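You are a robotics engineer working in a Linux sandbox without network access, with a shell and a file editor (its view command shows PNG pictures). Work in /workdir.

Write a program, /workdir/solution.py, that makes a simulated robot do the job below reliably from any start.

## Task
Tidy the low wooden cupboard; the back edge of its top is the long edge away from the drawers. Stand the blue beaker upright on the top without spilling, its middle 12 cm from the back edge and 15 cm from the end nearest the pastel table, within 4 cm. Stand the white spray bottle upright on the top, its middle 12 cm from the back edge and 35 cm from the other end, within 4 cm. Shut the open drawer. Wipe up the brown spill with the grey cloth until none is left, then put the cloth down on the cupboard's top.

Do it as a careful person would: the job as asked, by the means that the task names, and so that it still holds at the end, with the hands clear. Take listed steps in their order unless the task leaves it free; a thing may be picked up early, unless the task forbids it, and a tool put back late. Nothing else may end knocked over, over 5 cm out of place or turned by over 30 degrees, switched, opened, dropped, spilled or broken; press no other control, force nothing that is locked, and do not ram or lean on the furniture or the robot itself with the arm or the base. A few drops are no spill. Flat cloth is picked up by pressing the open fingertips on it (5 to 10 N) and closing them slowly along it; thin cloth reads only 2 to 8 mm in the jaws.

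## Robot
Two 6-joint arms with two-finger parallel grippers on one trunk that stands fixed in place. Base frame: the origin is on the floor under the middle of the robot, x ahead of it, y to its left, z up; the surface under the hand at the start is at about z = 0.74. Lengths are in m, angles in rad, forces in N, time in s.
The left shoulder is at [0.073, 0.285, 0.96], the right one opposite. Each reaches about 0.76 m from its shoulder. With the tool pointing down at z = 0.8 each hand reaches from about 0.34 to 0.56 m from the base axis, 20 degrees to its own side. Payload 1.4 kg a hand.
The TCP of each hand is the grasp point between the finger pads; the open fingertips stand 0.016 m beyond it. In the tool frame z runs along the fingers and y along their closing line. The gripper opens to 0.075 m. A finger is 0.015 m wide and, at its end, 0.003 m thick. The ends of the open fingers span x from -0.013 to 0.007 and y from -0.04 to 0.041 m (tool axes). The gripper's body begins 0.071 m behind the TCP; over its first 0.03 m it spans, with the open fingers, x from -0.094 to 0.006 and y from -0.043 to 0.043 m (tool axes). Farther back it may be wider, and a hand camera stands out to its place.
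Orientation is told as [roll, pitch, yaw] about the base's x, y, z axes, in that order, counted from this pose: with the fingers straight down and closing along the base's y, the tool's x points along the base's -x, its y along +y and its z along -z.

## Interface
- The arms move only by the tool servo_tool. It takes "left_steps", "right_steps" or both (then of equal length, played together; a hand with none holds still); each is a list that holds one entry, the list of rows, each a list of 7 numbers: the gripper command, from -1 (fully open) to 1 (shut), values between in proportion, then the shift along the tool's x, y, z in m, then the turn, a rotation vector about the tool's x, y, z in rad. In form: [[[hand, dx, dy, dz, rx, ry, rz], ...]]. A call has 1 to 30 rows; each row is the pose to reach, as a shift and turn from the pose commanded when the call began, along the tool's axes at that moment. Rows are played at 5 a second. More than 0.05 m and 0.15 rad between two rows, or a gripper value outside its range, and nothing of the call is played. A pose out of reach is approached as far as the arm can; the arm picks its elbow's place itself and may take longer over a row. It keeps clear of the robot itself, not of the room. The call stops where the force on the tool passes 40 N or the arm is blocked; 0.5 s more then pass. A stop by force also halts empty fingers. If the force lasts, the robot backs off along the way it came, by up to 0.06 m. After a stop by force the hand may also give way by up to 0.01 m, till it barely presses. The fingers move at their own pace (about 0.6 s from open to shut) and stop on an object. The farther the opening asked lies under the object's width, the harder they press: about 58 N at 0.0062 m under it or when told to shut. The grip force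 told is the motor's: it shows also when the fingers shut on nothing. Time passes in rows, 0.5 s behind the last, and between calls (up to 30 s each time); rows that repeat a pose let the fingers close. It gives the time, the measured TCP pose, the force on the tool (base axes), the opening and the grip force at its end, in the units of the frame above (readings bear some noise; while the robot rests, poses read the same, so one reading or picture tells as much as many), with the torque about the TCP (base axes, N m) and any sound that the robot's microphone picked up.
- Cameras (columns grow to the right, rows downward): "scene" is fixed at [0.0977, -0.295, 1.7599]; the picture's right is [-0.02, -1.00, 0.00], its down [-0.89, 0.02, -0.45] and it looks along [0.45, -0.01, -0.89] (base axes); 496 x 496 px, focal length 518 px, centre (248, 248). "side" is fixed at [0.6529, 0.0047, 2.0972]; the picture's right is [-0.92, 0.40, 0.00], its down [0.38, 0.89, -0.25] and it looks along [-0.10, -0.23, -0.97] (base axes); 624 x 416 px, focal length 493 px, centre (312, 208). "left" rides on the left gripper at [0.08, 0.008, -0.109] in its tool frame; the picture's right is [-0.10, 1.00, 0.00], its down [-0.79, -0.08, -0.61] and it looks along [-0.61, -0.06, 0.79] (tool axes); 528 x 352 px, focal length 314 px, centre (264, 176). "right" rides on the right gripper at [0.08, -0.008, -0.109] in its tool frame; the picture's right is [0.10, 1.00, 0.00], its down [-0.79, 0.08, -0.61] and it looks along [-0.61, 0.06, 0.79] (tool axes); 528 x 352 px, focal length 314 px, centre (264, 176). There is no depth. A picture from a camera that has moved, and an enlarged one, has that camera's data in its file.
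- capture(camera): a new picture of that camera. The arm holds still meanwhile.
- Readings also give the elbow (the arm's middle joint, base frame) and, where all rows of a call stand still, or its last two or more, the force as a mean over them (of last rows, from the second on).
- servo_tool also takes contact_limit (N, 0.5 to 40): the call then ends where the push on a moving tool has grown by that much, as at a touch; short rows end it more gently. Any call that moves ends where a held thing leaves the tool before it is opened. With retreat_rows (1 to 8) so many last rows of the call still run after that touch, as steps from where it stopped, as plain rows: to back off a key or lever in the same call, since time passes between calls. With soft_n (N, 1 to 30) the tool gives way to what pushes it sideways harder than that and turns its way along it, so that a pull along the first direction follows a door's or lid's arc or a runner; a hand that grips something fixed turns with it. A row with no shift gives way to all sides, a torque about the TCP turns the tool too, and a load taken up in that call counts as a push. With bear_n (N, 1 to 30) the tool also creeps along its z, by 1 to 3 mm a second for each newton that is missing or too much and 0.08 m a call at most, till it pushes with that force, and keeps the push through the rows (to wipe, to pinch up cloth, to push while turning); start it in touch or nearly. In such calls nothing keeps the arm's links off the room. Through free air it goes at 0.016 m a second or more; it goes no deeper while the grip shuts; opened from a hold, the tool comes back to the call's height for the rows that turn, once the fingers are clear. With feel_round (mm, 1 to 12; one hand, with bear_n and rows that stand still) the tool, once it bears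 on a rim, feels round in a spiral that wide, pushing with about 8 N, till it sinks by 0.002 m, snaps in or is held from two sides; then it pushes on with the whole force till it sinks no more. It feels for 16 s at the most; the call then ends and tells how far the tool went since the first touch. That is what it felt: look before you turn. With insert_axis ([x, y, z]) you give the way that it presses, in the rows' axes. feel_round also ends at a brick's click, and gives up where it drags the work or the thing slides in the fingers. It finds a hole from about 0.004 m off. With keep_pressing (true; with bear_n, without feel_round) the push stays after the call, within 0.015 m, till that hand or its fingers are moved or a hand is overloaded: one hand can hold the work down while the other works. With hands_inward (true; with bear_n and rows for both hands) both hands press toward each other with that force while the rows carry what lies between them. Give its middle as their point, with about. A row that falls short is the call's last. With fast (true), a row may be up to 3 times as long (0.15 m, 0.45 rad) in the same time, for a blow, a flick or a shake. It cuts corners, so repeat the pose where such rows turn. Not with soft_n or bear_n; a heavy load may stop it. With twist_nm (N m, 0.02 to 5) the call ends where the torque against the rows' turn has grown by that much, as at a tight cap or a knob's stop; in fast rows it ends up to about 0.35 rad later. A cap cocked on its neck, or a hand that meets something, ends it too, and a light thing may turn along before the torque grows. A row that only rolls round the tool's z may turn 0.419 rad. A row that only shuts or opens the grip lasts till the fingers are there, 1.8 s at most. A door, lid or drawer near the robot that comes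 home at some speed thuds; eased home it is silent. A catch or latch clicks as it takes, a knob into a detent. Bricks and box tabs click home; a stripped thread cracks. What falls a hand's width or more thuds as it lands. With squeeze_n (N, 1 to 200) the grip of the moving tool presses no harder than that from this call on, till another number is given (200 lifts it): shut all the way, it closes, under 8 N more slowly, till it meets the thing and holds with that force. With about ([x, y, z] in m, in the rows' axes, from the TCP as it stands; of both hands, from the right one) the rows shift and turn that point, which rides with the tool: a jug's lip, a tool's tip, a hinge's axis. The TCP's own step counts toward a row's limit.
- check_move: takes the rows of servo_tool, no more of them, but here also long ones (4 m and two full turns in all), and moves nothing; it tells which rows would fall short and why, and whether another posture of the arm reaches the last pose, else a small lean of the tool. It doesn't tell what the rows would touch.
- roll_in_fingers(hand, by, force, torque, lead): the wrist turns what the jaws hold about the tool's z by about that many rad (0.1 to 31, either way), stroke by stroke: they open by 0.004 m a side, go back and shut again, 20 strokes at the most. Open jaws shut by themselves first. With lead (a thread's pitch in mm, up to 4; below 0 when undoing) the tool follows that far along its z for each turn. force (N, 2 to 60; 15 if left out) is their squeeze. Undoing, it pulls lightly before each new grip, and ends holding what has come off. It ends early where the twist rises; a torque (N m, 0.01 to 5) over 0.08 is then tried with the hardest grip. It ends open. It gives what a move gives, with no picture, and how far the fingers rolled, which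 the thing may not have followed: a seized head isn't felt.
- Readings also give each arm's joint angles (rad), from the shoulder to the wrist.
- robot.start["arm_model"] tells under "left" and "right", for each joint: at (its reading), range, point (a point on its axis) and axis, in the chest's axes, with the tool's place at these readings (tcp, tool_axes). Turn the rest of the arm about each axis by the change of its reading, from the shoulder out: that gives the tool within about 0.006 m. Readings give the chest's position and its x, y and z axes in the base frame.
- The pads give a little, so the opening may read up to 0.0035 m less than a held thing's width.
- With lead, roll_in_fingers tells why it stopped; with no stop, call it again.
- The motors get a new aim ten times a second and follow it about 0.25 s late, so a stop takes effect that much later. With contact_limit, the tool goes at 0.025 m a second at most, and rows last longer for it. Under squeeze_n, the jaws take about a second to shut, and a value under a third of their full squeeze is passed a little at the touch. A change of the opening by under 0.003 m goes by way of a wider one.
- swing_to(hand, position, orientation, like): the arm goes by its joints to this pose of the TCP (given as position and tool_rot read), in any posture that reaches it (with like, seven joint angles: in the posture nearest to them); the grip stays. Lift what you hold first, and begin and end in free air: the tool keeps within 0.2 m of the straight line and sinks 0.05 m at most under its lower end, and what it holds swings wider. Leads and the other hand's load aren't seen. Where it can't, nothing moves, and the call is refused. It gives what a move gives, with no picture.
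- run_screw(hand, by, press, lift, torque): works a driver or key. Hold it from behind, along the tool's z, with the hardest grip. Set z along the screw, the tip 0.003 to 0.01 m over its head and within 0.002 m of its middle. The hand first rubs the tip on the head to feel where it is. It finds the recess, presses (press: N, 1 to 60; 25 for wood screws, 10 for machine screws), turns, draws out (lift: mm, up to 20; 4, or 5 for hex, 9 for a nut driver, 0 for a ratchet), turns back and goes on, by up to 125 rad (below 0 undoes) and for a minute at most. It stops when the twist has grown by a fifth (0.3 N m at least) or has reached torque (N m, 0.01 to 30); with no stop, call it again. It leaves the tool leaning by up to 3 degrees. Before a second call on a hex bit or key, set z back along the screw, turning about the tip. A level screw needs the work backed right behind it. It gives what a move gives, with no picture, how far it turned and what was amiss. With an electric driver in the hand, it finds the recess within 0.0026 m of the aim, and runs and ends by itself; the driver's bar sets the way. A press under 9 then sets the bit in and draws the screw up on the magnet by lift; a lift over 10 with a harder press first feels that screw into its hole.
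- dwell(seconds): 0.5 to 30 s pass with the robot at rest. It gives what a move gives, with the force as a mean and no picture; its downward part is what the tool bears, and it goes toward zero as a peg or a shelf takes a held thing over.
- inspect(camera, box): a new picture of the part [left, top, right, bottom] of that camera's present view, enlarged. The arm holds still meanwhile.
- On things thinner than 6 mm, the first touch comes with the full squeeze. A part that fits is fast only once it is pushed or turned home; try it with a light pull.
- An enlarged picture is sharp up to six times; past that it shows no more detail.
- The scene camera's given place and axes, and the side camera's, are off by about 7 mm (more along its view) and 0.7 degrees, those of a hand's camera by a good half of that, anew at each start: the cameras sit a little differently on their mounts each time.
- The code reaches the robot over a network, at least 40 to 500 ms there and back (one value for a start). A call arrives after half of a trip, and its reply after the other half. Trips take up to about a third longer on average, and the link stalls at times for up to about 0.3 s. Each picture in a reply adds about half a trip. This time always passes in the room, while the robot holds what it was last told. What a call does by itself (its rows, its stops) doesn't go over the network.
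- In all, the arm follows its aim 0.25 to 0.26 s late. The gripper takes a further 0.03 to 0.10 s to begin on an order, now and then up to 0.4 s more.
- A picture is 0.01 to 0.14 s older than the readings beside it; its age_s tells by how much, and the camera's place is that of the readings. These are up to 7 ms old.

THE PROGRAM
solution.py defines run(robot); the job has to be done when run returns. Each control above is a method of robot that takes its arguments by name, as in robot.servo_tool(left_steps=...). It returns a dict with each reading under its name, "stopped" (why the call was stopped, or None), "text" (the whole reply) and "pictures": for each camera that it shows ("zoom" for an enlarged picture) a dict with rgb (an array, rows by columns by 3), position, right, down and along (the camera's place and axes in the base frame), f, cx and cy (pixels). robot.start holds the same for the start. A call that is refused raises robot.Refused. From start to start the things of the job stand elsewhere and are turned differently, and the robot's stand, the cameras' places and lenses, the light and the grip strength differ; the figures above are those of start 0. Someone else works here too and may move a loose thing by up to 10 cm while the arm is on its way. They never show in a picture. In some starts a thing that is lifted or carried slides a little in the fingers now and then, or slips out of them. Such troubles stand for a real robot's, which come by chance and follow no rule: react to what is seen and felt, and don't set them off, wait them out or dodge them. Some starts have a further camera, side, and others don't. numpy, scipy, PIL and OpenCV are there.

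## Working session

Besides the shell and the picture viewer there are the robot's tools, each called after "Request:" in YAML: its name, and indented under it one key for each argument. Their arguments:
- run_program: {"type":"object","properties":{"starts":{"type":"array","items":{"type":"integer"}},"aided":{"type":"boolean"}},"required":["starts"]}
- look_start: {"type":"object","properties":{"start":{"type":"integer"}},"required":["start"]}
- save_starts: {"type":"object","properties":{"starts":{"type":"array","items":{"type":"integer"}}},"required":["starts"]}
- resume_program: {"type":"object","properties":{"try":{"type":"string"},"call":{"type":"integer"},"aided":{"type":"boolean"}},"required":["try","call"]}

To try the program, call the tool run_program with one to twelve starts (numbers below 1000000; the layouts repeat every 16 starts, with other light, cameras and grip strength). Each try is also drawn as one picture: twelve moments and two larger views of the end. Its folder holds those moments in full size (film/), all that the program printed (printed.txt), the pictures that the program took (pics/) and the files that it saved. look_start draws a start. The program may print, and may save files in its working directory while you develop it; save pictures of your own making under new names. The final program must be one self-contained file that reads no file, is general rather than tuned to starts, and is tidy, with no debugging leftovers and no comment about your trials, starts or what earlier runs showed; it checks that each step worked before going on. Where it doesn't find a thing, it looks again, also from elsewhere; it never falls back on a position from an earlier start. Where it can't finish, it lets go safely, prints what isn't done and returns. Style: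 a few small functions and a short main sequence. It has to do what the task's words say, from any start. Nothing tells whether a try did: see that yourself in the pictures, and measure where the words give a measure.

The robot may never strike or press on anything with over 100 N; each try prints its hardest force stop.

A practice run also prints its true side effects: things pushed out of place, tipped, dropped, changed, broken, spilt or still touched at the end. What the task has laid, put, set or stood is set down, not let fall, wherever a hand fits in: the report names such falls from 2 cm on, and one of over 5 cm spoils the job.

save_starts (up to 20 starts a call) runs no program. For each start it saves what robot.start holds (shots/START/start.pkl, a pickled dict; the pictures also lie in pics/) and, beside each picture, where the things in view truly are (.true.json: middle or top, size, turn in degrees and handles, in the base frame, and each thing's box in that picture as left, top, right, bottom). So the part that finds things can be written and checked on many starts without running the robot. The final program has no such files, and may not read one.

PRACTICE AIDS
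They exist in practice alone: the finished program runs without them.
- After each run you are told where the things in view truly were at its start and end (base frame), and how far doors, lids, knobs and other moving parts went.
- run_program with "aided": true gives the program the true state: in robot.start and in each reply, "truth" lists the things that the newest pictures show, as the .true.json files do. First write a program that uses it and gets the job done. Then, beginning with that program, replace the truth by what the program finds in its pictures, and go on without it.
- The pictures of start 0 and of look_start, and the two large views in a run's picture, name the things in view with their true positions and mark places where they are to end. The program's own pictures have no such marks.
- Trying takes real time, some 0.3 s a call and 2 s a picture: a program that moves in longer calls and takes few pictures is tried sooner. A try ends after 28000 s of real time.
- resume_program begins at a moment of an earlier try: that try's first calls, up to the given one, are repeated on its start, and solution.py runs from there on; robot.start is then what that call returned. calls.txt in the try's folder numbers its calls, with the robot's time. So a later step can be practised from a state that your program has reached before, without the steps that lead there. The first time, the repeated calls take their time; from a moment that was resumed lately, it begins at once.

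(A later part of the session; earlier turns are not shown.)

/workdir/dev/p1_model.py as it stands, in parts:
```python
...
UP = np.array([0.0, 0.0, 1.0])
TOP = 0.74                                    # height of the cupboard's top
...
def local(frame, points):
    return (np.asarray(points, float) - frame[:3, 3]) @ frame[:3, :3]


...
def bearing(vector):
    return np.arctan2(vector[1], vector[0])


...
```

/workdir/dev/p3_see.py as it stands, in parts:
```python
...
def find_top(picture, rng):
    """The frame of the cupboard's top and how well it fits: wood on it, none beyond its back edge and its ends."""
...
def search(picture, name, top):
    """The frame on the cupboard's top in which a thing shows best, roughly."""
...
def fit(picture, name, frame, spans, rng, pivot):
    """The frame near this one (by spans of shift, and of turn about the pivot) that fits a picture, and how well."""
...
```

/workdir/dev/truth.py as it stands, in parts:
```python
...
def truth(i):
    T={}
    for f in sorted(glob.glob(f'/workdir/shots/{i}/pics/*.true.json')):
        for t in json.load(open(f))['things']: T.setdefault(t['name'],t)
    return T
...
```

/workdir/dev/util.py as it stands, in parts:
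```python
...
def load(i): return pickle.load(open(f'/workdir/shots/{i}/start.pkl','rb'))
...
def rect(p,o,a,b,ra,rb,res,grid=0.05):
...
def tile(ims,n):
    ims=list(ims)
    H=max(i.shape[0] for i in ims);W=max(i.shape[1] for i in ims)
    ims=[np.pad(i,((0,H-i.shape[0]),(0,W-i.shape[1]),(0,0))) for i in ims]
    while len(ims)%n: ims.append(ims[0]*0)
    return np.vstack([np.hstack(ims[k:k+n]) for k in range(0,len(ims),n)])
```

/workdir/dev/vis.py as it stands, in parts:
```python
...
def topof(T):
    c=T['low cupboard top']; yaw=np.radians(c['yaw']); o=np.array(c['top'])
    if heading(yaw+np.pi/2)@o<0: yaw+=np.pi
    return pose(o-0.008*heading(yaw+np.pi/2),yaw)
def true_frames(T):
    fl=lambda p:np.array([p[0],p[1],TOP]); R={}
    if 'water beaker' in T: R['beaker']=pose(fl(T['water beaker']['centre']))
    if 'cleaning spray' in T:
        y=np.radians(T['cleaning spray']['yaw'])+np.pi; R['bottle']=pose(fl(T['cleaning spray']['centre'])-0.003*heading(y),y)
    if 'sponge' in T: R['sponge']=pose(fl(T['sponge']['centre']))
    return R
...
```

```bash
cd /workdir; cat dev/fake.py; echo ------; cat dev/vis.py; echo -----; cat dev/t_hand.py; echo ----; cat dev/t_top.py; echo ----; cat dev/util.py; echo; cat dev/exp12.py; cat dev/truth.py
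```

```text
"""kinematic stand-in for the robot, to catch slips in the code before a real try"""
import numpy as np,pickle,json,glob,sys,importlib.util,time
from scipy.spatial.transform import Rotation
from truth import truth
def loadsol(f='/workdir/solution.py'):
    sp=importlib.util.spec_from_file_location('sol',f); S=importlib.util.module_from_spec(sp); sp.loader.exec_module(S); return S
class Fake:
    class Refused(Exception): pass
    def __init__(s,S,i):
        s.S=S; s.start=pickle.load(open(f'/workdir/shots/{i}/start.pkl','rb')); s.start['truth']=list(truth(i).values()); s.r=dict(s.start); s.rows=0
    def servo_tool(s,left_steps=None,right_steps=None,**kw):
        S=s.S; s.r=dict(s.r)
        for side,st in(('left',left_steps),('right',right_steps)):
            if not st: continue
            rows=np.array(st[0]); assert len(rows)<=30; s.rows+=len(rows)
            T=S.pose(s.r[side+'_position']); T[:3,:3]=Rotation.from_euler('xyz',s.r[side+'_tool_rot']).as_matrix()*[-1,1,-1]
            P=np.vstack([np.zeros(6),rows[:,1:]]); assert np.linalg.norm(np.diff(P[:,:3],axis=0),axis=1).max()<0.05
            R=Rotation.from_rotvec(P[:,3:]); assert (R[:-1].inv()*R[1:]).magnitude().max()<0.15
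            D=S.pose(rows[-1,1:4]); D[:3,:3]=R[-1].as_matrix(); T=T@D
            q=S.inverse(side,T)[0]
            if (q<[-2.58,-1.54,0.2403,-1.54,-1.54,-2.06]).any() or (q>[2.58,2.06,3.05,1.54,1.54,2.06]).any(): print('FAKE: unreachable',T[:3,3]); continue
            g=1 if side=='right' else -1
            s.r[side+'_position']=T[:3,3].round(4).tolist(); s.r[side+'_tool_rot']=Rotation.from_matrix(T[:3,:3]*[-1,1,-1]).as_euler('xyz').round(3).tolist()
            s.r[side+'_joint angles']=[g*q[0],q[1],0,q[2],q[3],np.pi/2-g*q[4],g*q[5]]; s.r[side+'_finger_gap']=(1-rows[-1,0])*0.0375
        return s.r
    def dwell(s,**k): return s.r
    def capture(s,camera): return s.start
    def inspect(s,camera,box): return dict(s.start,pictures={"zoom":s.start["pictures"][camera]})
if __name__=='__main__':
    import io,contextlib,warnings; warnings.simplefilter('ignore')
    S=loadsol()
    for i in map(int,sys.argv[1:]):
        f=Fake(S,i); b=io.StringIO(); t=time.time()
        try:
            with contextlib.redirect_stdout(b): S.run(f)
        finally: print(i,round(time.time()-t,1),'s rows',f.rows,'\n  '.join(l for l in b.getvalue().split('\n') if l.startswith(('plan','FAKE'))))
------
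import sys,time,pickle
for f in ('p1_model.py','p2_arm.py','p3_see.py'): exec(open('/workdir/dev/'+f).read())
from util import load,tile,rect
from truth import truth
np.set_printoptions(precision=3,suppress=True,linewidth=200)
def topof(T):
    c=T['low cupboard top']; yaw=np.radians(c['yaw']); o=np.array(c['top'])
    if heading(yaw+np.pi/2)@o<0: yaw+=np.pi
    return pose(o-0.008*heading(yaw+np.pi/2),yaw)
def true_frames(T):
    fl=lambda p:np.array([p[0],p[1],TOP]); R={}
    if 'water beaker' in T: R['beaker']=pose(fl(T['water beaker']['centre']))
    if 'cleaning spray' in T:
        y=np.radians(T['cleaning spray']['yaw'])+np.pi; R['bottle']=pose(fl(T['cleaning spray']['centre'])-0.003*heading(y),y)
    if 'sponge' in T: R['sponge']=pose(fl(T['sponge']['centre']))
    return R
def overlay(p,name,F,k=1):
    im=cv2.resize(np.ascontiguousarray(p['rgb'][:,:,::-1]),None,fx=k,fy=k,interpolation=cv2.INTER_CUBIC)
    q=dict(p,rgb=im,f=p['f']*k,cx=p['cx']*k,cy=p['cy']*k)
    for c,pairs in outline(q,SHAPES[name],F,0.002).items():
        for x,y in project(q,place(F,pairs[:,0])): cv2.circle(im,(int(x+.5),int(y+.5)),0,(0,255,0) if c!='orange' else (255,255,0),2)
    return im
-----
exec(open('vis.py').read())
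rng=np.random.default_rng(0); ims=[]; keep=[]
for f in sys.argv[2:]:
    LOG=pickle.load(open(f'/workdir/runs/{f}/log.pkl','rb')); LOG=LOG[0] if isinstance(LOG,tuple) else LOG
    T={}
    for tag,cam,p,tool,tr in LOG:
        T.update({t['name']:t for t in tr})
        w=tag.split()
        if len(w)==2 and w[0] in sys.argv[1] and w[1] in('far','near','mid'):
            n=w[0]; F=true_frames(T)[n]; piv=F[:3,3]+(0.12 if n=='beaker' else 0.168)*UP; t=time.time()
            G,m=fit(p,n,F,[.04,.04,.04,.12,.12,.2 if n=='bottle' else 0],rng,piv)
            d=place(G,local(F,piv))-piv; r=Rotation.from_matrix(G[:3,:3]@F[:3,:3].T).as_rotvec()
            print(f,tag,round(m,3),(1000*d).round(),np.degrees(r).round(1),round(time.time()-t,1)); ims.append(overlay(p,n,G)); keep.append((f,tag,p,G,piv))
cv2.imwrite('v.png',tile(ims,3)); pickle.dump(keep,open('keep.pkl','wb'))
----
exec(open('vis.py').read())
rng=np.random.default_rng(0)
for i in range(36):
    s=load(i); T=truth(i); t0=topof(T); p=s['pictures']['scene']; t=time.time()
    top,m=find_top(p,rng); d=np.linalg.inv(t0)@top; R=true_frames(T)
    print(i,round(m,2),(1000*d[:2,3]).round(),round(np.degrees(bearing(d[:3,0])),1),[(n,(1000*(local(top,spot(p,n,top))-local(t0,R[n][:3,3]))[:2]).round()) for n in R],round(time.time()-t,1))
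----
import pickle,json,numpy as np,cv2
from truth import truth,frame
np.set_printoptions(precision=4,suppress=True,linewidth=200)
def load(i): return pickle.load(open(f'/workdir/shots/{i}/start.pkl','rb'))
def loadpic(f):
    p={k:(np.array(v) if isinstance(v,list) else v) for k,v in json.load(open(f[:-4]+'.json')).items()}
    p['rgb']=cv2.imread(f)[:,:,::-1].copy(); return p
def proj(p,X):
    c=np.asarray(X,float)-p['position']; z=c@p['along']
    return np.stack([p['cx']+p['f']*(c@p['right'])/z,p['cy']+p['f']*(c@p['down'])/z],-1)
def ray(p,xy):
    xy=np.asarray(xy,float)
    return p['along']+((xy[...,0:1]-p['cx'])*p['right']+(xy[...,1:2]-p['cy'])*p['down'])/p['f']
def rect(p,o,a,b,ra,rb,res,grid=0.05):
    A=np.arange(ra[0],ra[1],res);B=np.arange(rb[1],rb[0],-res)
    X=np.array(o)+A[None,:,None]*np.array(a)+B[:,None,None]*np.array(b)
    m=(proj(p,X)-0.5).astype(np.float32)
    im=cv2.remap(np.ascontiguousarray(p['rgb'][:,:,::-1]),m[...,0],m[...,1],cv2.INTER_CUBIC)
    if grid:
        ov=im.copy()
        for g in np.arange(np.ceil(ra[0]/grid),ra[1]/grid):
            x=int(round((g*grid-ra[0])/res)); cv2.line(ov,(x,0),(x,im.shape[0]),(0,255,0),1)
            if g%2==0: cv2.putText(im,f'{g*grid:.2f}',(x-12,10),0,0.35,(0,255,255),1);cv2.putText(ov,f'{g*grid:.2f}',(x-12,10),0,0.35,(0,255,255),1)
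        for g in np.arange(np.ceil(rb[0]/grid),rb[1]/grid):
            y=int(round((rb[1]-g*grid)/res)); cv2.line(ov,(0,y),(im.shape[1],y),(0,255,0),1)
            if g%2==0: cv2.putText(im,f'{g*grid:.2f}',(0,y+3),0,0.35,(0,255,255),1);cv2.putText(ov,f'{g*grid:.2f}',(0,y+3),0,0.35,(0,255,255),1)
        im=cv2.addWeighted(im,0.75,ov,0.25,0)
    return im
def tile(ims,n):
    ims=list(ims)
    H=max(i.shape[0] for i in ims);W=max(i.shape[1] for i in ims)
    ims=[np.pad(i,((0,H-i.shape[0]),(0,W-i.shape[1]),(0,0))) for i in ims]
    while len(ims)%n: ims.append(ims[0]*0)
    return np.vstack([np.hstack(ims[k:k+n]) for k in range(0,len(ims),n)])

def run(robot):
    cell=Cell(robot); true_things(cell)
    for arm in cell.arms: park(arm)
    T=true_things(cell); pic=LOG[-1][2]; tr=list(T.values())
    for cam in ('scene','side'):
        if cam not in robot.start['pictures']: continue
        for n in ('bottle','beaker'):
            pts=place(cell.things[n],np.vstack([q for _,q in SHAPES[n]])*[1.8,1.8,1.1])
            LOG.append((n+' zoom',cam,close_up(cell,cam,robot.start['pictures'][cam],pts),None,tr))
    B=cell.things['bottle'][:3,3]; arm=min(cell.arms,key=lambda a:np.linalg.norm(B-SHOULDER[a.side])); b=bearing(B-SHOULDER[arm.side])
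    for off in (-0.55,0.45):
        for d in (0.2,0.23,0.26,0.17):
            W=tool_pose(B-d*heading(b+off)+0.17*UP,b+off,0.85)
            if way_room(arm.side,W[None,None],OPEN,arm.obstacles())[0]>0.02:
                arm.travel(inverse(arm.side,W)[0]); snap(arm,'bottle whole'); break
    dump()
import json,glob,pickle,numpy as np
def truth(i):
    T={}
    for f in sorted(glob.glob(f'/workdir/shots/{i}/pics/*.true.json')):
        for t in json.load(open(f))['things']: T.setdefault(t['name'],t)
    return T
def frame(T):
    c=T['low cupboard top']; a=np.array(T['top low cupboard drawer']['axis']); a/=np.linalg.norm(a)
    yaw=np.radians(c['yaw']); u=np.array([np.cos(yaw),np.sin(yaw),0])
    v=np.cross([0,0,1],u)
    if v@a>0: v=-v;u=-u   # v points to back, u to the right
    return np.array(c['top']),u,v
if __name__=='__main__':
  np.set_printoptions(precision=3,suppress=True,linewidth=200)
  for i in range(16):
    T=truth(i); s=pickle.load(open(f'/workdir/shots/{i}/start.pkl','rb'))
    o,u,v=frame(T)
    L=lambda p:np.array([(np.array(p)-o)@u,(np.array(p)-o)@v,p[2]])
    print('==',i,'top',o,T['low cupboard top']['size'],T['low cupboard top']['yaw'],'robot in cup',L([0,0,0]),'chest',s['chest position'], 'cams',list(s['pictures']))
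    print('   hands',s['left_position'],s['left_tool_rot'],s['right_position'],s['right_tool_rot'], 'Lsh',L([.06,.3,0]),'Rsh',L([.06,-.3,0]))
    for n,t in T.items():
        if n in('water beaker','cleaning spray'): print('  ',n,t['centre'],L(t['centre']),t['size'],t['yaw'])
        elif 'drawer' in n: print('  ',n,t['centre'],t['handles'],L(t['handles'][0]),t['now'])
        elif n in('dusting rag','sponge'): print('  ',n,t['centre'],L(t['centre']))
        elif 'cupboard' not in n: print('  ',n,t)
```

View /workdir/start0/pics/000_scene.png

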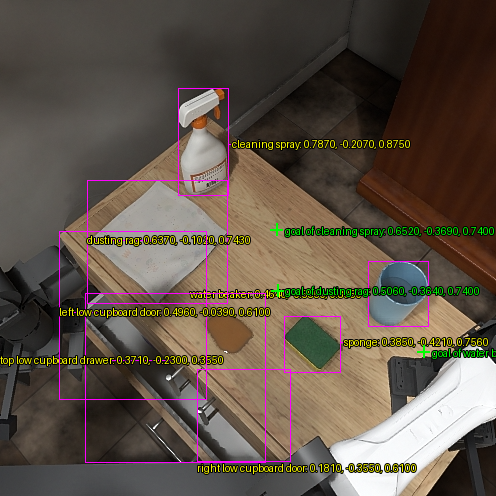

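```bash
cd /workdir/dev; cat > t_top.py <<'EOF'
exec(open('vis.py').read())
rng=np.random.default_rng(0)
for i in map(int,sys.argv[1:]):
    s=load(i); T=truth(i); t0=topof(T); p=s['pictures']['scene']; t=time.time()
    top,m=find_top(p,rng); d=np.linalg.inv(t0)@top; R=true_frames(T); t1=time.time()-t; out=[]
    for n in R:
        F=search(p,n,top); G,mm=fit(p,n,F,[.015,.015,0,0,0,0.3*(n!='beaker')],rng,F[:3,3])
        out.append((n,(1000*(local(top,G[:3,3])-local(t0,R[n][:3,3]))[:2]).round().tolist(),round(float(mm),2))+((round(float(np.degrees(bearing((R[n][:3,:3].T@G[:3,0]))))),) if n=='bottle' else ()))
    print(i,round(m,2),(1000*d[:2,3]).round(),round(np.degrees(bearing(d[:3,0])),1),out,round(t1,1),round(time.time()-t,1),flush=True)
EOF
export OMP_NUM_THREADS=1 OPENBLAS_NUM_THREADS=1; (python t_top.py $(seq 0 17) > a.txt &  python t_top.py $(seq 18 35) > b.txt; wait); cat a.txt b.txt
```

```text
0 0.42 [6. 2.] 0.3 [('beaker', [-2.0, 4.0], 0.41), ('bottle', [-1.0, 2.0], 0.34, 0), ('sponge', [-3.0, 5.0], 0.55)] 1.2 10.1
1 0.5 [  7. -12.] 0.3 [('beaker', [-4.0, 6.0], 0.5), ('bottle', [3.0, 2.0], 0.23, 0), ('sponge', [-5.0, 5.0], 0.53)] 1.1 9.9
2 0.34 [ 3. 17.] 0.9 [('beaker', [1.0, -3.0], 0.31), ('bottle', [-3.0, -2.0], 0.27, 1), ('sponge', [2.0, 0.0], 0.44)] 1.2 10.3
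3 0.6 [-2. 27.] 0.6 [('beaker', [0.0, -3.0], 0.27), ('bottle', [0.0, -3.0], 0.28, -1), ('sponge', [11.0, -2.0], 0.47)] 1.1 9.5
4 0.49 [-5.  1.] -0.4 [('beaker', [-1.0, 5.0], 0.39), ('bottle', [1.0, 1.0], 0.31, -1), ('sponge', [-3.0, 2.0], 0.23)] 1.1 10.8
5 0.44 [-19.  11.] -0.6 [('beaker', [8.0, 1.0], 0.34), ('bottle', [3.0, 3.0], 0.38, -2), ('sponge', [8.0, -1.0], 0.27)] 1.2 10.8
6 0.5 [-2.  1.] -0.1 [('beaker', [3.0, 4.0], 0.41), ('bottle', [3.0, -1.0], 0.34, 0), ('sponge', [6.0, 0.0], 0.31)] 1.1 10.7
7 0.49 [ 3. -9.] 0.2 [('beaker', [-0.0, 4.0], 0.36), ('bottle', [-2.0, 2.0], 0.27, -1), ('sponge', [-1.0, 4.0], 0.59)] 1.2 10.1
8 0.52 [ -7. -11.] -0.6 [('beaker', [1.0, 4.0], 0.38), ('bottle', [2.0, 3.0], 0.32, -2), ('sponge', [2.0, 8.0], 0.28)] 1.1 9.8
9 0.36 [11. -0.] 0.1 [('beaker', [-3.0, 2.0], 0.31), ('bottle', [-4.0, 0.0], 0.28, 0), ('sponge', [-4.0, 7.0], 0.44)] 1.4 10.8
10 0.34 [-9. -9.] 0.9 [('beaker', [-4.0, -0.0], 0.26), ('bottle', [3.0, -1.0], 0.29, 1), ('sponge', [-6.0, 12.0], 0.21)] 1.1 10.3
11 0.47 [  7. -15.] 0.1 [('beaker', [-7.0, 3.0], 0.29), ('bottle', [1.0, 3.0], 0.29, -1), ('sponge', [-2.0, 13.0], 0.28)] 1.2 10.1
12 0.41 [-19.  -7.] -0.2 [('beaker', [2.0, 0.0], 0.22), ('bottle', [6.0, 1.0], 0.24, 0), ('sponge', [3.0, 12.0], 0.26)] 1.0 9.8
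13 0.42 [  3. -28.] -0.3 [('beaker', [-7.0, 5.0], 0.26), ('bottle', [-0.0, 3.0], 0.32, -3), ('sponge', [2.0, 5.0], 0.24)] 1.1 10.7
14 0.37 [-7.  8.] -0.1 [('beaker', [1.0, 4.0], 0.23), ('bottle', [2.0, -3.0], 0.32, -2), ('sponge', [2.0, 3.0], 0.29)] 1.2 11.2
15 0.35 [-6. -8.] -0.0 [('beaker', [5.0, 3.0], 0.3), ('bottle', [2.0, 3.0], 0.35, 1), ('sponge', [8.0, 8.0], 0.4)] 1.0 10.6
16 0.37 [-17.  16.] 0.1 [('beaker', [4.0, 2.0], 0.23), ('bottle', [1.0, 0.0], 0.31, 0), ('sponge', [-566.0, -203.0], -0.0)] 1.1 10.6
17 0.56 [ 5. -6.] -0.0 [('beaker', [0.0, 4.0], 0.28), ('bottle', [10.0, 0.0], 0.24, 0), ('sponge', [-0.0, 7.0], 0.5)] 1.2 9.3
18 0.63 [4. 1.] -0.3 [('beaker', [-0.0, 1.0], 0.3), ('bottle', [-3.0, 2.0], 0.3, 1), ('sponge', [1.0, 1.0], 0.51)] 1.2 9.3
19 0.54 [  3. -21.] 0.7 [('beaker', [-5.0, 6.0], 0.36), ('bottle', [-2.0, 3.0], 0.28, 0), ('sponge', [4.0, 13.0], 0.32)] 1.1 11.0
20 0.3 [-7. -4.] 0.4 [('beaker', [3.0, 5.0], 0.24), ('bottle', [0.0, 2.0], 0.26, -1), ('sponge', [10.0, 1.0], 0.26)] 1.3 10.2
21 0.45 [15. 16.] 0.5 [('beaker', [1.0, -2.0], 0.33), ('bottle', [-2.0, -3.0], 0.25, 0), ('sponge', [-735.0, -203.0], -0.0)] 1.1 10.5
22 0.34 [-18.  -7.] 0.1 [('beaker', [1.0, 3.0], 0.38), ('bottle', [4.0, 3.0], 0.32, 1), ('sponge', [1.0, 4.0], 0.4)] 1.1 10.6
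23 0.6 [-19. -12.] 0.2 [('beaker', [2.0, 4.0], 0.24), ('bottle', [5.0, 2.0], 0.27, -1), ('sponge', [2.0, 7.0], 0.6)] 1.4 10.2
24 0.62 [ -6. -14.] 0.5 [('beaker', [-6.0, 4.0], 0.28), ('bottle', [2.0, 7.0], 0.27, 0), ('sponge', [5.0, 7.0], 0.39)] 1.1 9.8
25 0.49 [ 6. 10.] -0.5 [('beaker', [-3.0, 2.0], 0.46), ('bottle', [-10.0, 1.0], 0.24, -1), ('sponge', [-3.0, 1.0], 0.65)] 1.3 10.1
26 0.48 [ -6. -10.] 0.2 [('beaker', [-0.0, 3.0], 0.26), ('bottle', [4.0, 2.0], 0.31, 0), ('sponge', [-14.0, -15.0], 0.03)] 1.1 9.8
27 0.39 [-8. 12.] 0.5 [('beaker', [-3.0, -2.0], 0.23), ('bottle', [0.0, -2.0], 0.32, 0), ('sponge', [0.0, 9.0], 0.29)] 1.0 9.9
28 0.45 [-21.   8.] -0.5 [('beaker', [6.0, 1.0], 0.32), ('bottle', [6.0, 0.0], 0.31, -1), ('sponge', [7.0, 8.0], 0.35)] 1.1 11.2
29 0.44 [ 8. -1.] 1.0 [('beaker', [-6.0, 3.0], 0.3), ('bottle', [-2.0, -1.0], 0.33, -1), ('sponge', [-4.0, 2.0], 0.27)] 1.2 10.2
30 0.4 [-16.  -4.] -0.4 [('beaker', [10.0, 4.0], 0.21), ('bottle', [2.0, 1.0], 0.25, -2), ('sponge', [9.0, 1.0], 0.31)] 1.2 10.0
31 0.46 [-9. 13.] 0.5 [('beaker', [4.0, 4.0], 0.38), ('bottle', [2.0, -1.0], 0.33, 1), ('sponge', [12.0, 7.0], 0.33)] 1.0 10.6
32 0.42 [20.  7.] -0.2 [('beaker', [-9.0, 5.0], 0.3), ('bottle', [-3.0, 1.0], 0.3, 0), ('sponge', [-8.0, 14.0], 0.48)] 1.1 10.6
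33 0.46 [15. -2.] 0.7 [('beaker', [-5.0, 4.0], 0.39), ('bottle', [5.0, -1.0], 0.24, 1), ('sponge', [-6.0, 5.0], 0.6)] 1.1 9.9
34 0.5 [37. -8.] 0.7 [('beaker', [-9.0, 1.0], 0.27), ('bottle', [-14.0, -0.0], 0.29, 1), ('sponge', [1.0, -1.0], 0.52)] 1.4 9.6
35 0.61 [ -5. -21.] 0.3 [('beaker', [-4.0, 4.0], 0.4), ('bottle', [1.0, 4.0], 0.37, 0), ('sponge', [2.0, 5.0], 0.43)] 1.2 9.6
```

```bash
cd /workdir/dev; python - <<'EOF'
exec(open('vis.py').read())
for i in range(16):
    s=load(i); T=truth(i); t0=topof(T); R=true_frames(T)
    print(i,'top',t0[:2,3],round(np.degrees(bearing(t0[:3,0]))),'robot',local(t0,[0,0,0])[:2],list(s['pictures']),{n:local(t0,R[n][:3,3])[:2] for n in R},'byaw',round(np.degrees(bearing(t0[:3,:3].T@R['bottle'][:3,0]))) if 'bottle' in R else None,'rag',local(t0,T['dusting rag']['centre'])[:2] if 'dusting rag' in T else None)
print(T.keys()); print(T['dusting rag'])
EOF
```

```text
0 top [ 0.5   -0.358] -135 robot [ 0.1   -0.607] ['scene', 'right', 'left', 'side'] {'beaker': array([0.186, 0.135]), 'bottle': array([-0.31 ,  0.093]), 'sponge': array([ 0.126, -0.037])} byaw 76 rag [-0.278 -0.085]
1 top [0.5   0.429] -45 robot [-0.05  -0.657] ['scene', 'right', 'left', 'side'] {'beaker': array([0.108, 0.17 ]), 'bottle': array([-0.384,  0.176]), 'sponge': array([ 0.2  , -0.066])} byaw 110 rag [-0.279 -0.085]
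2 top [ 0.57  -0.287] -135 robot [ 0.2   -0.606] ['scene', 'right', 'left', 'side'] {'beaker': array([0.186, 0.099]), 'bottle': array([-0.176,  0.145]), 'sponge': array([ 0.287, -0.036])} byaw -54 rag [-0.279 -0.084]
3 top [ 0.57  -0.287] -135 robot [ 0.2   -0.606] ['scene', 'right', 'left', 'side'] {'beaker': array([0.136, 0.106]), 'bottle': array([-0.181,  0.163]), 'sponge': array([ 0.294, -0.036])} byaw 110 rag [-0.279 -0.084]
4 top [ 0.3   -0.507] -180 robot [ 0.3   -0.507] ['scene', 'right', 'left', 'side'] {'beaker': array([0.126, 0.145]), 'bottle': array([-0.242,  0.127]), 'sponge': array([ 0.283, -0.037])} byaw -139 rag [-0.278 -0.085]
5 top [ 0.3   -0.507] -180 robot [ 0.3   -0.507] ['scene', 'right', 'left', 'side'] {'beaker': array([0.106, 0.084]), 'bottle': array([-0.211,  0.189]), 'sponge': array([ 0.295, -0.037])} byaw 163 rag [-0.278 -0.085]
6 top [ 0.3   -0.507] -180 robot [ 0.3   -0.507] ['scene', 'right', 'left', 'side'] {'beaker': array([0.049, 0.189]), 'bottle': array([-0.293,  0.13 ]), 'sponge': array([ 0.115, -0.037])} byaw 19 rag [-0.278 -0.085]
7 top [0.5   0.429] -45 robot [-0.05  -0.657] ['scene', 'right', 'left', 'side'] {'beaker': array([0.193, 0.18 ]), 'bottle': array([-0.292,  0.136]), 'sponge': array([ 0.2 , -0.07])} byaw -126 rag [-0.279 -0.085]
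8 top [ 0.57  -0.358] -135 robot [ 0.15  -0.657] ['scene', 'right', 'left', 'side'] {'beaker': array([0.126, 0.132]), 'bottle': array([-0.283,  0.073]), 'sponge': array([0.2  , 0.012])} byaw 170 rag [-0.279 -0.084]
9 top [0.499 0.429] -45 robot [-0.049 -0.657] ['scene', 'right', 'left', 'side'] {'beaker': array([0.15 , 0.131]), 'bottle': array([-0.385,  0.122]), 'sponge': array([ 0.155, -0.037])} byaw 165 rag [-0.278 -0.085]
10 top [ 0.5   -0.429] -135 robot [ 0.05  -0.657] ['scene', 'right', 'left', 'side'] {'beaker': array([0.004, 0.188]), 'bottle': array([-0.226,  0.16 ]), 'sponge': array([ 0.153, -0.037])} byaw 18 rag [-0.278 -0.085]
11 top [ 0.5   -0.429] -135 robot [ 0.05  -0.657] ['scene', 'right', 'left', 'side'] {'beaker': array([0.155, 0.04 ]), 'bottle': array([-0.305,  0.076]), 'sponge': array([ 0.284, -0.037])} byaw -177 rag [-0.278 -0.085]
12 top [ 0.5   -0.429] -135 robot [ 0.05  -0.657] ['scene', 'right', 'left', 'side'] {'beaker': array([0.093, 0.155]), 'bottle': array([-0.227,  0.147]), 'sponge': array([ 0.269, -0.037])} byaw 83 rag [-0.278 -0.085]
13 top [ 0.3   -0.507] 180 robot [ 0.3   -0.507] ['scene', 'right', 'left', 'side'] {'beaker': array([0.097, 0.079]), 'bottle': array([-0.32 ,  0.169]), 'sponge': array([ 0.284, -0.037])} byaw -149 rag [-0.278 -0.084]
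14 top [ 0.3   -0.507] -180 robot [ 0.3   -0.507] ['scene', 'right', 'left', 'side'] {'beaker': array([0.143, 0.12 ]), 'bottle': array([-0.396,  0.097]), 'sponge': array([ 0.245, -0.037])} byaw -131 rag [-0.278 -0.085]
15 top [ 0.3   -0.507] 180 robot [ 0.3   -0.507] ['scene', 'right', 'left', 'side'] {'beaker': array([0.055, 0.18 ]), 'bottle': array([-0.274,  0.131]), 'sponge': array([0.2  , 0.018])} byaw 17 rag [-0.278 -0.084]
dict_keys(['water beaker', 'low cupboard top', 'cleaning spray', 'top low cupboard drawer', 'dusting rag', 'sponge'])
{'name': 'dusting rag', 'centre': [0.578, -0.423, 0.743], 'corners': [[0.478, -0.535, 0.743], [0.695, -0.522, 0.744], [0.682, -0.302, 0.743], [0.465, -0.316, 0.743]], 'top_z': 0.745}
```

```bash
cd /workdir/dev; cat exp8.py; echo -----; cat exp11.py; echo ----; cat dr.py; echo; cat showlog.py; ls ../runs/022_start10 ../runs/023_start1; tail -30 ../runs/023_start1/printed.txt | cut -c1-260
```

```text
def run(robot):
    Arm.show=lambda *a:None
    cell=Cell(robot); arm=max(cell.arms,key=lambda a:a.reading('grip_force')); arm.gap=0
    W=arm.tool; N=('cleaning spray',); s=arm.side
    q0=inverse(s,W)
    for w,over in ((12,0),(13,0),(11.5,2.5)):
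        top=(q0+give(s,q0,w*UP))[0]; hi=(q0+give(s,q0,(w+over)*UP))[0]
        rows=np.vstack([np.linspace(arm.told,hi,7)[1:],np.linspace(hi,top,4),[top]*12])
        steps=np.linalg.inv(forward(s,arm.told)[0])@forward(s,rows)[0]
        table=np.column_stack([np.ones(len(rows)),steps[:,:3,3],Rotation.from_matrix(steps[:,:3,:3]).as_rotvec()])
        cell.reply=r=robot.servo_tool(**{s+'_steps':[table.tolist()]}); arm.told=arm.posture if cell.reply['stopped'] else rows[-1]
        print(w,over,'lead',(forward(s,top)[0][0,:3,3]-W[:3,3]).round(3),{k:v for k,v in r.items() if 'mean' in k and k.startswith(s)},r["stopped"],r["time"],arm.reading("finger_gap"),arm.reading("force"),rows[-1].round(2),robot.check_move(**{s+"_steps":[table.tolist()]})["text"],arm.tool[:3,3]-W[:3,3],(arm.posture-q0[0]).round(3))
        arm.play(inverse(s,through(arm.tool,W)),0.02); MOVES.clear()
    snap(arm,'',N,'scene')
-----
def zoomat(cell,tag,X,size):
    p=cell.robot.start['pictures']['scene'] if 'scene' in cell.robot.start.get('pictures',{}) else LOG[0][2]
    c=X-p['position']; z=c@p['along']; x,y=p['cx']+p['f']*(c@p['right'])/z,p['cy']+p['f']*(c@p['down'])/z; h=p['f']*size/z
    r=cell.robot.inspect(camera='scene',box=[int(max(0,x-h)),int(max(0,y-h)),int(min(496,x+h)),int(min(496,y+h))])
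    LOG.append((tag,'zoom',r['pictures']['zoom'],None,r['truth'])); dump()
    print(tag,[(t['name'],t['centre'],t.get('top_z')) for t in r['truth'] if t['name'] in ('dusting rag','sponge') or 'spill' in t['name']])
def dplan(top,side,drawer,rng,u0,u1):
    inward=top[:3,1]; facing=bearing(inward)
    depths=np.array([drawer+0.05,drawer,drawer/2,0])
    def ways(p):
        W=[]
        for d in depths:
            t=1-d/depths[0]; a=(1-t)*p[...,2:5]+t*p[...,5:8]
            tip=place(top,np.stack([p[...,0],FRONT-d+0*p[...,0],p[...,1]-TOP],-1))
            T=tool_pose(tip,facing+a[...,0],a[...,1],a[...,2]); T[...,:3,3]-=0.016*T[...,:3,2]; W.append(T)
        return np.stack(W,-3)
    def value(p):
        W=ways(p)
        rooms=[way_room(side,W[:,k:k+1],0,TRUNK+furniture(top,min(d,drawer)),fingers=False) for k,d in enumerate(depths)]
        q=inverse(side,W).reshape(len(p),-1,6)
        head=(W[:,1:,:3,2]@inward).min(1)
        qq=q[:,1:].reshape(-1,6); loaded=slack(qq+give(side,qq,22*inward)).reshape(len(p),-1).min(1)+0.1
        return np.minimum(np.min(rooms,0),0.03)-0.1*np.maximum(0.8-q[...,2].min(1),0)**2-0.2*np.maximum(0.6-head,0)**2-0.01*((p[:,2:5]-p[:,5:8])**2).sum(1)-0.2*np.maximum(0.1-np.minimum(loaded,slack(q).min(1)),0)-0.15*(p[:,1]-0.44)
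    v,p=best(value,[u0,0.42,-1.2,0.3,-2.5,-1.2,0.3,-2.5],[u1,0.46,1.2,1.5,2.5,1.2,1.5,2.5],rng,rounds=10)
    W=ways(p)
    return v,p,W


def run(robot):
    cell=Cell(robot); true_things(cell)
    for arm in cell.arms: park(arm)
    inward=cell.top[:3,1]; D=('top low cupboard drawer',)
    for arm,u0,u1 in ((cell.arms[0],-0.2,-0.19),(cell.arms[0],-0.11,-0.05),(cell.arms[1],-0.36,0.36)):
        true_things(cell); d0=cell.drawer
        v,p,W=dplan(cell.top,arm.side,cell.drawer,cell.rng,u0,u1); say('plan',arm.side,v,p)
        if v<-0.02: continue
        arm.gap=0; arm.told=arm.posture
        arm.travel(inverse(arm.side,W[0])[0]); arm.settle(W[0])
        arm.move(W[1],step=0.008)
        for f in (8,12,16,20,24):
            T=arm.tool; F=f*inward
            if np.abs(arm.told-arm.posture).max()>0.04: arm.play(inverse(arm.side,between(T,T)),0.02)
            arm.stroke(T,(T,F,0,14),(T,F,0,4))
            say('f',f,'mean',np.array(cell.reply.get(arm.side+'_mean force',[0,0,0]))@cell.top[:3,:3],cell.reply['stopped']); true_things(cell); say('drawer',cell.drawer)
            if cell.drawer<d0-0.015: break
        arm.play(inverse(arm.side,between(arm.tool,W[0])),0.02); arm.told=arm.posture; park(arm)
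----
import sys,time
exec(open('p1_model.py').read()); exec(open('p2_arm.py').read()); exec(open('aid.py').read())
from truth import truth
def topof(i):
    c=truth(i)['low cupboard top']; yaw=np.radians(c['yaw']); o=np.array(c['top'])
    if heading(yaw+np.pi/2)@o<0: yaw+=np.pi
    return pose(o-0.008*heading(yaw+np.pi/2),yaw)
def plan(top,side,drawer,rng):
    inward=top[:3,1]; facing=bearing(inward)
    depths=np.array([drawer+0.04,drawer,drawer/2,0])
    def ways(p):
        W=[]
        for d in depths:
            t=1-d/depths[0]; a=(1-t)*p[...,2:5]+t*p[...,5:8]
            tip=place(top,np.stack([p[...,0],FRONT-d+0*p[...,0],p[...,1]-TOP],-1))
            T=tool_pose(tip,facing+a[...,0],a[...,1],a[...,2]); T[...,:3,3]-=0.016*T[...,:3,2]; W.append(T)
        return np.stack(W,-3)
    def value(p):
        W=ways(p)
        rooms=[way_room(side,W[:,k:k+1],0,TRUNK+furniture(top,min(d,drawer)),fingers=False) for k,d in enumerate(depths)]
        q=inverse(side,W).reshape(len(p),-1,6)
        head=(W[:,1:,:3,2]@inward).min(1)
        loaded=slack(q[:,-1]+give(side,q[:,-1],12*inward))
        return np.minimum(np.min(rooms,0),0.03)-0.1*np.maximum(0.8-q[...,2].min(1),0)**2-0.2*np.maximum(0.6-head,0)**2-0.01*((p[:,2:5]-p[:,5:8])**2).sum(1)-0.2*np.maximum(0.1-np.minimum(loaded,slack(q).min(1)),0)-0.15*(p[:,1]-0.44)
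    v,p=best(value,[-.36,0.42,-1.2,0.3,-2.5,-1.2,0.3,-2.5],[.36,0.46,1.2,1.5,2.5,1.2,1.5,2.5],rng,rounds=10)
    W=ways(p)
    return v,p,W
if __name__=='__main__':
  for i in (0,1,2,4,8,10):
    top=topof(i)
    for side in SHOULDER:
      for seed in (0,1):
        t=time.time(); v,p,W=plan(top,side,0.1,np.random.default_rng(seed)); q=inverse(side,W)
        if v>-0.5: print(i,side,round(v,4),p.round(2),'head',(W[1:,:3,2]@top[:3,1]).round(2),'room',np.round([way_room(side,W[None,k:k+1],0,TRUNK+furniture(top,d),fingers=False)[0] for k,d in enumerate((0.1,0.1,0.05,0))],3),q[1].round(2),q[-1].round(2),round(time.time()-t,1))

import sys,pickle,cv2,numpy as np
from util import tile
# showlog.py out ncols scale pattern logs...
out,n,sc,pat=sys.argv[1],int(sys.argv[2]),float(sys.argv[3]),sys.argv[4].split(',')
ims=[]
for f in sys.argv[5:]:
    LOG=pickle.load(open(f'/workdir/runs/{f}/log.pkl','rb'))[0]
    for tag,cam,p,T,tr in LOG:
        if any(q in tag for q in pat):
            im=cv2.resize(np.ascontiguousarray(p['rgb'][:,:,::-1]),None,fx=sc,fy=sc,interpolation=cv2.INTER_AREA); cv2.putText(im,f[3:]+' '+tag,(3,14),0,0.45,(0,255,255),1); ims.append(im)
cv2.imwrite(out,tile(ims,n))
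../runs/022_start10:
calls.txt
film
film.png
log.pkl
pics
printed.txt
solution.py

../runs/023_start1:
calls.txt
film
film.png
log.pkl
pics
printed.txt
solution.py
12 0 lead [0.003 0.005 0.145] {'left_mean force': [-1.27, -1.3, -9.12]} stopped in row 22 (left hand): the arm was blocked; the commanded pose is now the measured one 74.0 0.0459 [0.4, -0.6, -0.8] [ 1.07  0.71  1.89 -1.47  0.01 -0.05] every row is in reach [0.
13 0 lead [0.002 0.004 0.157] {} stopped in row 7 (left hand): the arm was blocked; the commanded pose is now the measured one 77.4 0.0464 [0.2, 0.5, -2.0] [ 1.07  0.7   1.89 -1.5   0.01 -0.05] left hand would fall short: row 5, 6, 7, 8, 9, 10, 11, 12, 13, 14,
11.5 2.5 lead [0.004 0.006 0.139] {'left_mean force': [0.09, -0.07, -8.35]} stopped in row 22 (left hand): the arm was blocked; the commanded pose is now the measured one 84.4 0.0463 [1.1, 1.2, -2.2] [ 1.07  0.71  1.89 -1.46  0.01 -0.05] left hand would fall s
 [('cleaning spray', [0.361, 0.825, 0.876], 3, None)]
```

```bash
cd /workdir/dev; cat > t_dr.py <<'EOF'
exec(open('vis.py').read())
ims=[]
for f in ('025_start0','026_start1','025_start2','026_start4','026_start8','025_start10'):
    LOG=pickle.load(open(f'/workdir/runs/{f}/log.pkl','rb'))[0]; T={}
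    L=[l for l in LOG if l[1]=='scene']
    for l in LOG: T.update({t['name']:t for t in l[4]})
    for tag,cam,p,tool,tr in (L[1],L[-1]):
        top,m=find_top(p,np.random.default_rng(0))
        im=rect(p,top[:3,3]+(0.48-TOP)*UP,top[:3,0],top[:3,1],(-.55,.55),(-.5,-.1),0.002)
        cv2.putText(im,f+' '+tag+str([t['now'] for t in tr if 'drawer' in t['name']]),(40,30),0,0.5,(0,255,255),1); ims.append(im)
cv2.imwrite('v.png',tile(ims,2))
EOF
python t_dr.py
```

```text
(no output)
```

View /workdir/dev/v.png

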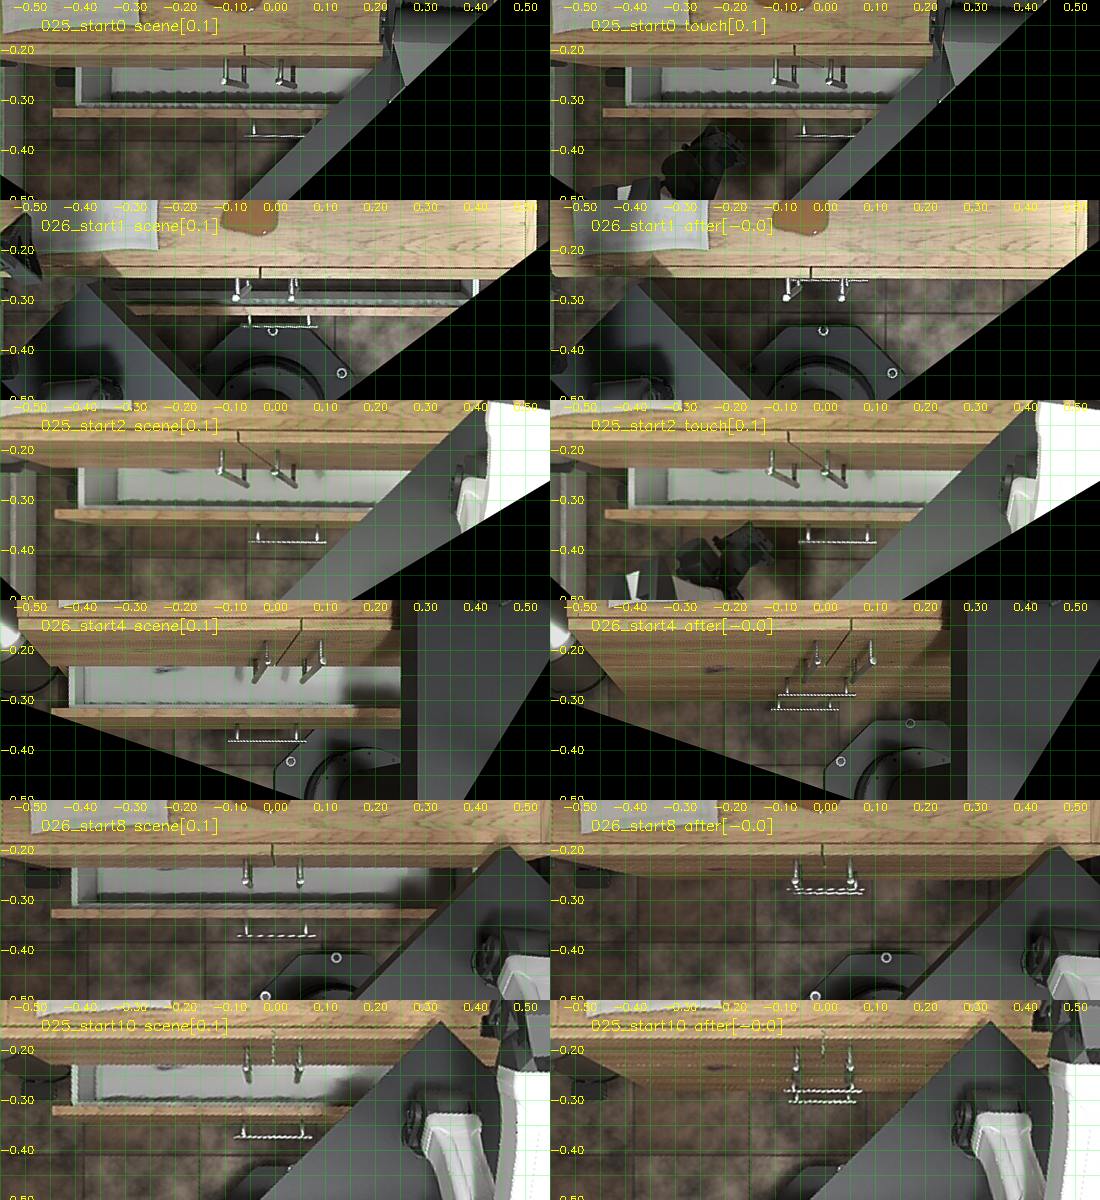

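```bash
cd /workdir/dev; cat > t_sp.py <<'EOF'
exec(open('vis.py').read())
ims=[]
for f in ('024_start1','024_start2','024_start4'):
    LOG=pickle.load(open(f'/workdir/runs/{f}/log.pkl','rb'))[0]; T={}
    L=[l for l in LOG if l[1]=='scene']
    top,m=find_top(L[1][2],np.random.default_rng(0))
    for tag,cam,p,tool,tr in LOG:
        if tag in('before','wiped','end'):
            im=rect(p,top[:3,3],top[:3,0],top[:3,1],(-.42,.16),(-.26,.06),0.0012,0)
            cv2.putText(im,f+' '+tag,(40,30),0,0.5,(0,255,255),1); ims.append(im)
cv2.imwrite('v.png',tile(ims,3))
EOF
python t_sp.py; grep -v "^    " ../runs/024_start2/printed.txt | cut -c1-200 | head -30;  grep "^    " ../runs/024_start2/printed.txt | cut -c1-220 | tail -14
```

```text
before [('dusting rag', [0.708, -0.031, 0.743], 0.745), ('sponge', [0.342, -0.465, 0.756], 0.772)]
plan cloth 0.018853042606378153 right [-0.0301 -0.0145  0.0118  0.8522  0.0374  0.1991]
above []
near []
pinched []
pinched [('dusting rag', [0.711, -0.033, 0.746], 0.773)]
up []
up [('dusting rag', [0.698, -0.041, 0.75], 0.779)]
over []
over [('dusting rag', [0.564, -0.116, 0.754], 0.797), ('sponge', [0.342, -0.465, 0.756], 0.772)]
wiped [('dusting rag', [0.549, -0.138, 0.753], 0.799), ('sponge', [0.342, -0.465, 0.756], 0.772)]
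back [('dusting rag', [0.683, -0.06, 0.766], 0.813)]
end [('dusting rag', [0.69, -0.062, 0.752], 0.782), ('sponge', [0.342, -0.465, 0.756], 0.772)]
    r 5 t 21.3 [0.6743, -0.0475, 0.7739] err [3. 1. 6.] F [1.3, 0.7, 1.9] gap 0.0747 q [ 0.39  1.25  0.88  0.15  0.02 -0.01] lag [ -1. -14.  -4.  12.   9.   2.]   
    r 1 t 22.2 [0.6725, -0.0486, 0.7676] err [ 1. -0. -0.] F [0.8, 0.6, 1.8] gap 0.0747 q [ 0.39  1.26  0.89  0.14  0.01 -0.01] lag [ -2. -11.  -4.   4.   4.   4.]   
    r 30 t 35.3 [0.6807, -0.0455, 0.7645] err [10.  3.  9.] F [-0.1, 0.2, 2.4] gap 0.0063 q [ 0.39  1.28  0.88  0.07  0.   -0.01] lag [  0. -12.  -7. -35.  -1.  -0.]   
    r 5 t 37.3 [0.6675, -0.0516, 0.784] err [ -4.  -3. -22.] F [-4.1, -1.8, -0.7] gap 0.0063 q [ 0.39  1.22  0.88  0.21  0.   -0.01] lag [-2. 17.  8. -7. -0. -0.]   
    r 14 t 41.2 [0.538, -0.1273, 0.7781] err [-1.  3. -9.] F [10.5, 3.4, -1.1] gap 0.0064 q [ 0.35  1.12  0.9   0.92 -0.    0.01] lag [  7.   2.   4.  -9.  10. -13.]   
    r 1 t 42.0 [0.5377, -0.1303, 0.7811] err [-1.  0. -6.] F [-1.2, 0.0, -0.8] gap 0.0064 q [ 0.34  1.12  0.89  0.94 -0.01  0.03] lag [  6.  16.  -4.  -5.  11. -12.]   
    r 1 t 42.9 [0.5353, -0.1313, 0.7813] err [-3. -1. -6.] F [1.1, 0.7, -2.4] gap 0.0064 q [ 0.34  1.12  0.89  0.95 -0.01  0.03] lag [  6.  27.  -8.   6.  11. -13.]   
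    r 1 t 43.7 [0.5396, -0.1313, 0.7887] err [ 1. -1.  2.] F [4.3, 1.6, -0.2] gap 0.0064 q [ 0.34  1.09  0.91  0.93 -0.01  0.03] lag [  5.  15.   2.  -3.  10. -11.]   
    r 30 t 50.9 [0.5359, -0.1379, 0.7849] err [-3. -7. -2.] F [1.6, 0.0, -2.7] gap 0.0064 q [ 0.33  1.09  0.93  0.94 -0.02  0.03] lag [ -4.  14.  21.  -2.   1. -14.]   
    r 14 t 54.5 [0.6725, -0.0561, 0.8196] err [ 1. -8. 14.] F [-13.0, -4.6, 0.9] gap 0.0064 q [ 0.38  1.14  0.9   0.23 -0.01  0.01] lag [ -2. -15.  20.   7.  -9.  13.]   
    r 4 t 56.2 [0.6763, -0.0545, 0.7889] err [ 5. -6. 18.] F [-9.5, -3.6, 2.1] gap 0.0064 q [ 0.38  1.21  0.9   0.16 -0.01  0.01] lag [ -2. -11.   0.  14.  -9.   9.]   
    r 1 t 57.4 [0.6769, -0.0536, 0.7891] err [ 6. -5. 18.] F [-4.2, -2.6, 1.8] gap 0.0747 q [ 0.38  1.22  0.9   0.16 -0.01  0.01] lag [-2. -9. -4. 12. -7.  6.]   
    r 3 t 58.7 [0.6724, -0.0557, 0.8172] err [ 1. -7.  1.] F [5.1, 2.4, -3.1] gap 0.0747 q [ 0.38  1.16  0.88  0.25 -0.01  0.01] lag [-2. 12. 12. -3. -7.  6.]   
    r 28 t 65.0 [0.2167, -0.5003, 1.1508] err [-1. -2.  3.] F [2.5, 1.7, 2.9] gap 0.0747 q [-0.91 -0.75  1.99  0.75  0.01 -0.  ] lag [-13.   1.  -7.  -3.  11.  -2.]   
```

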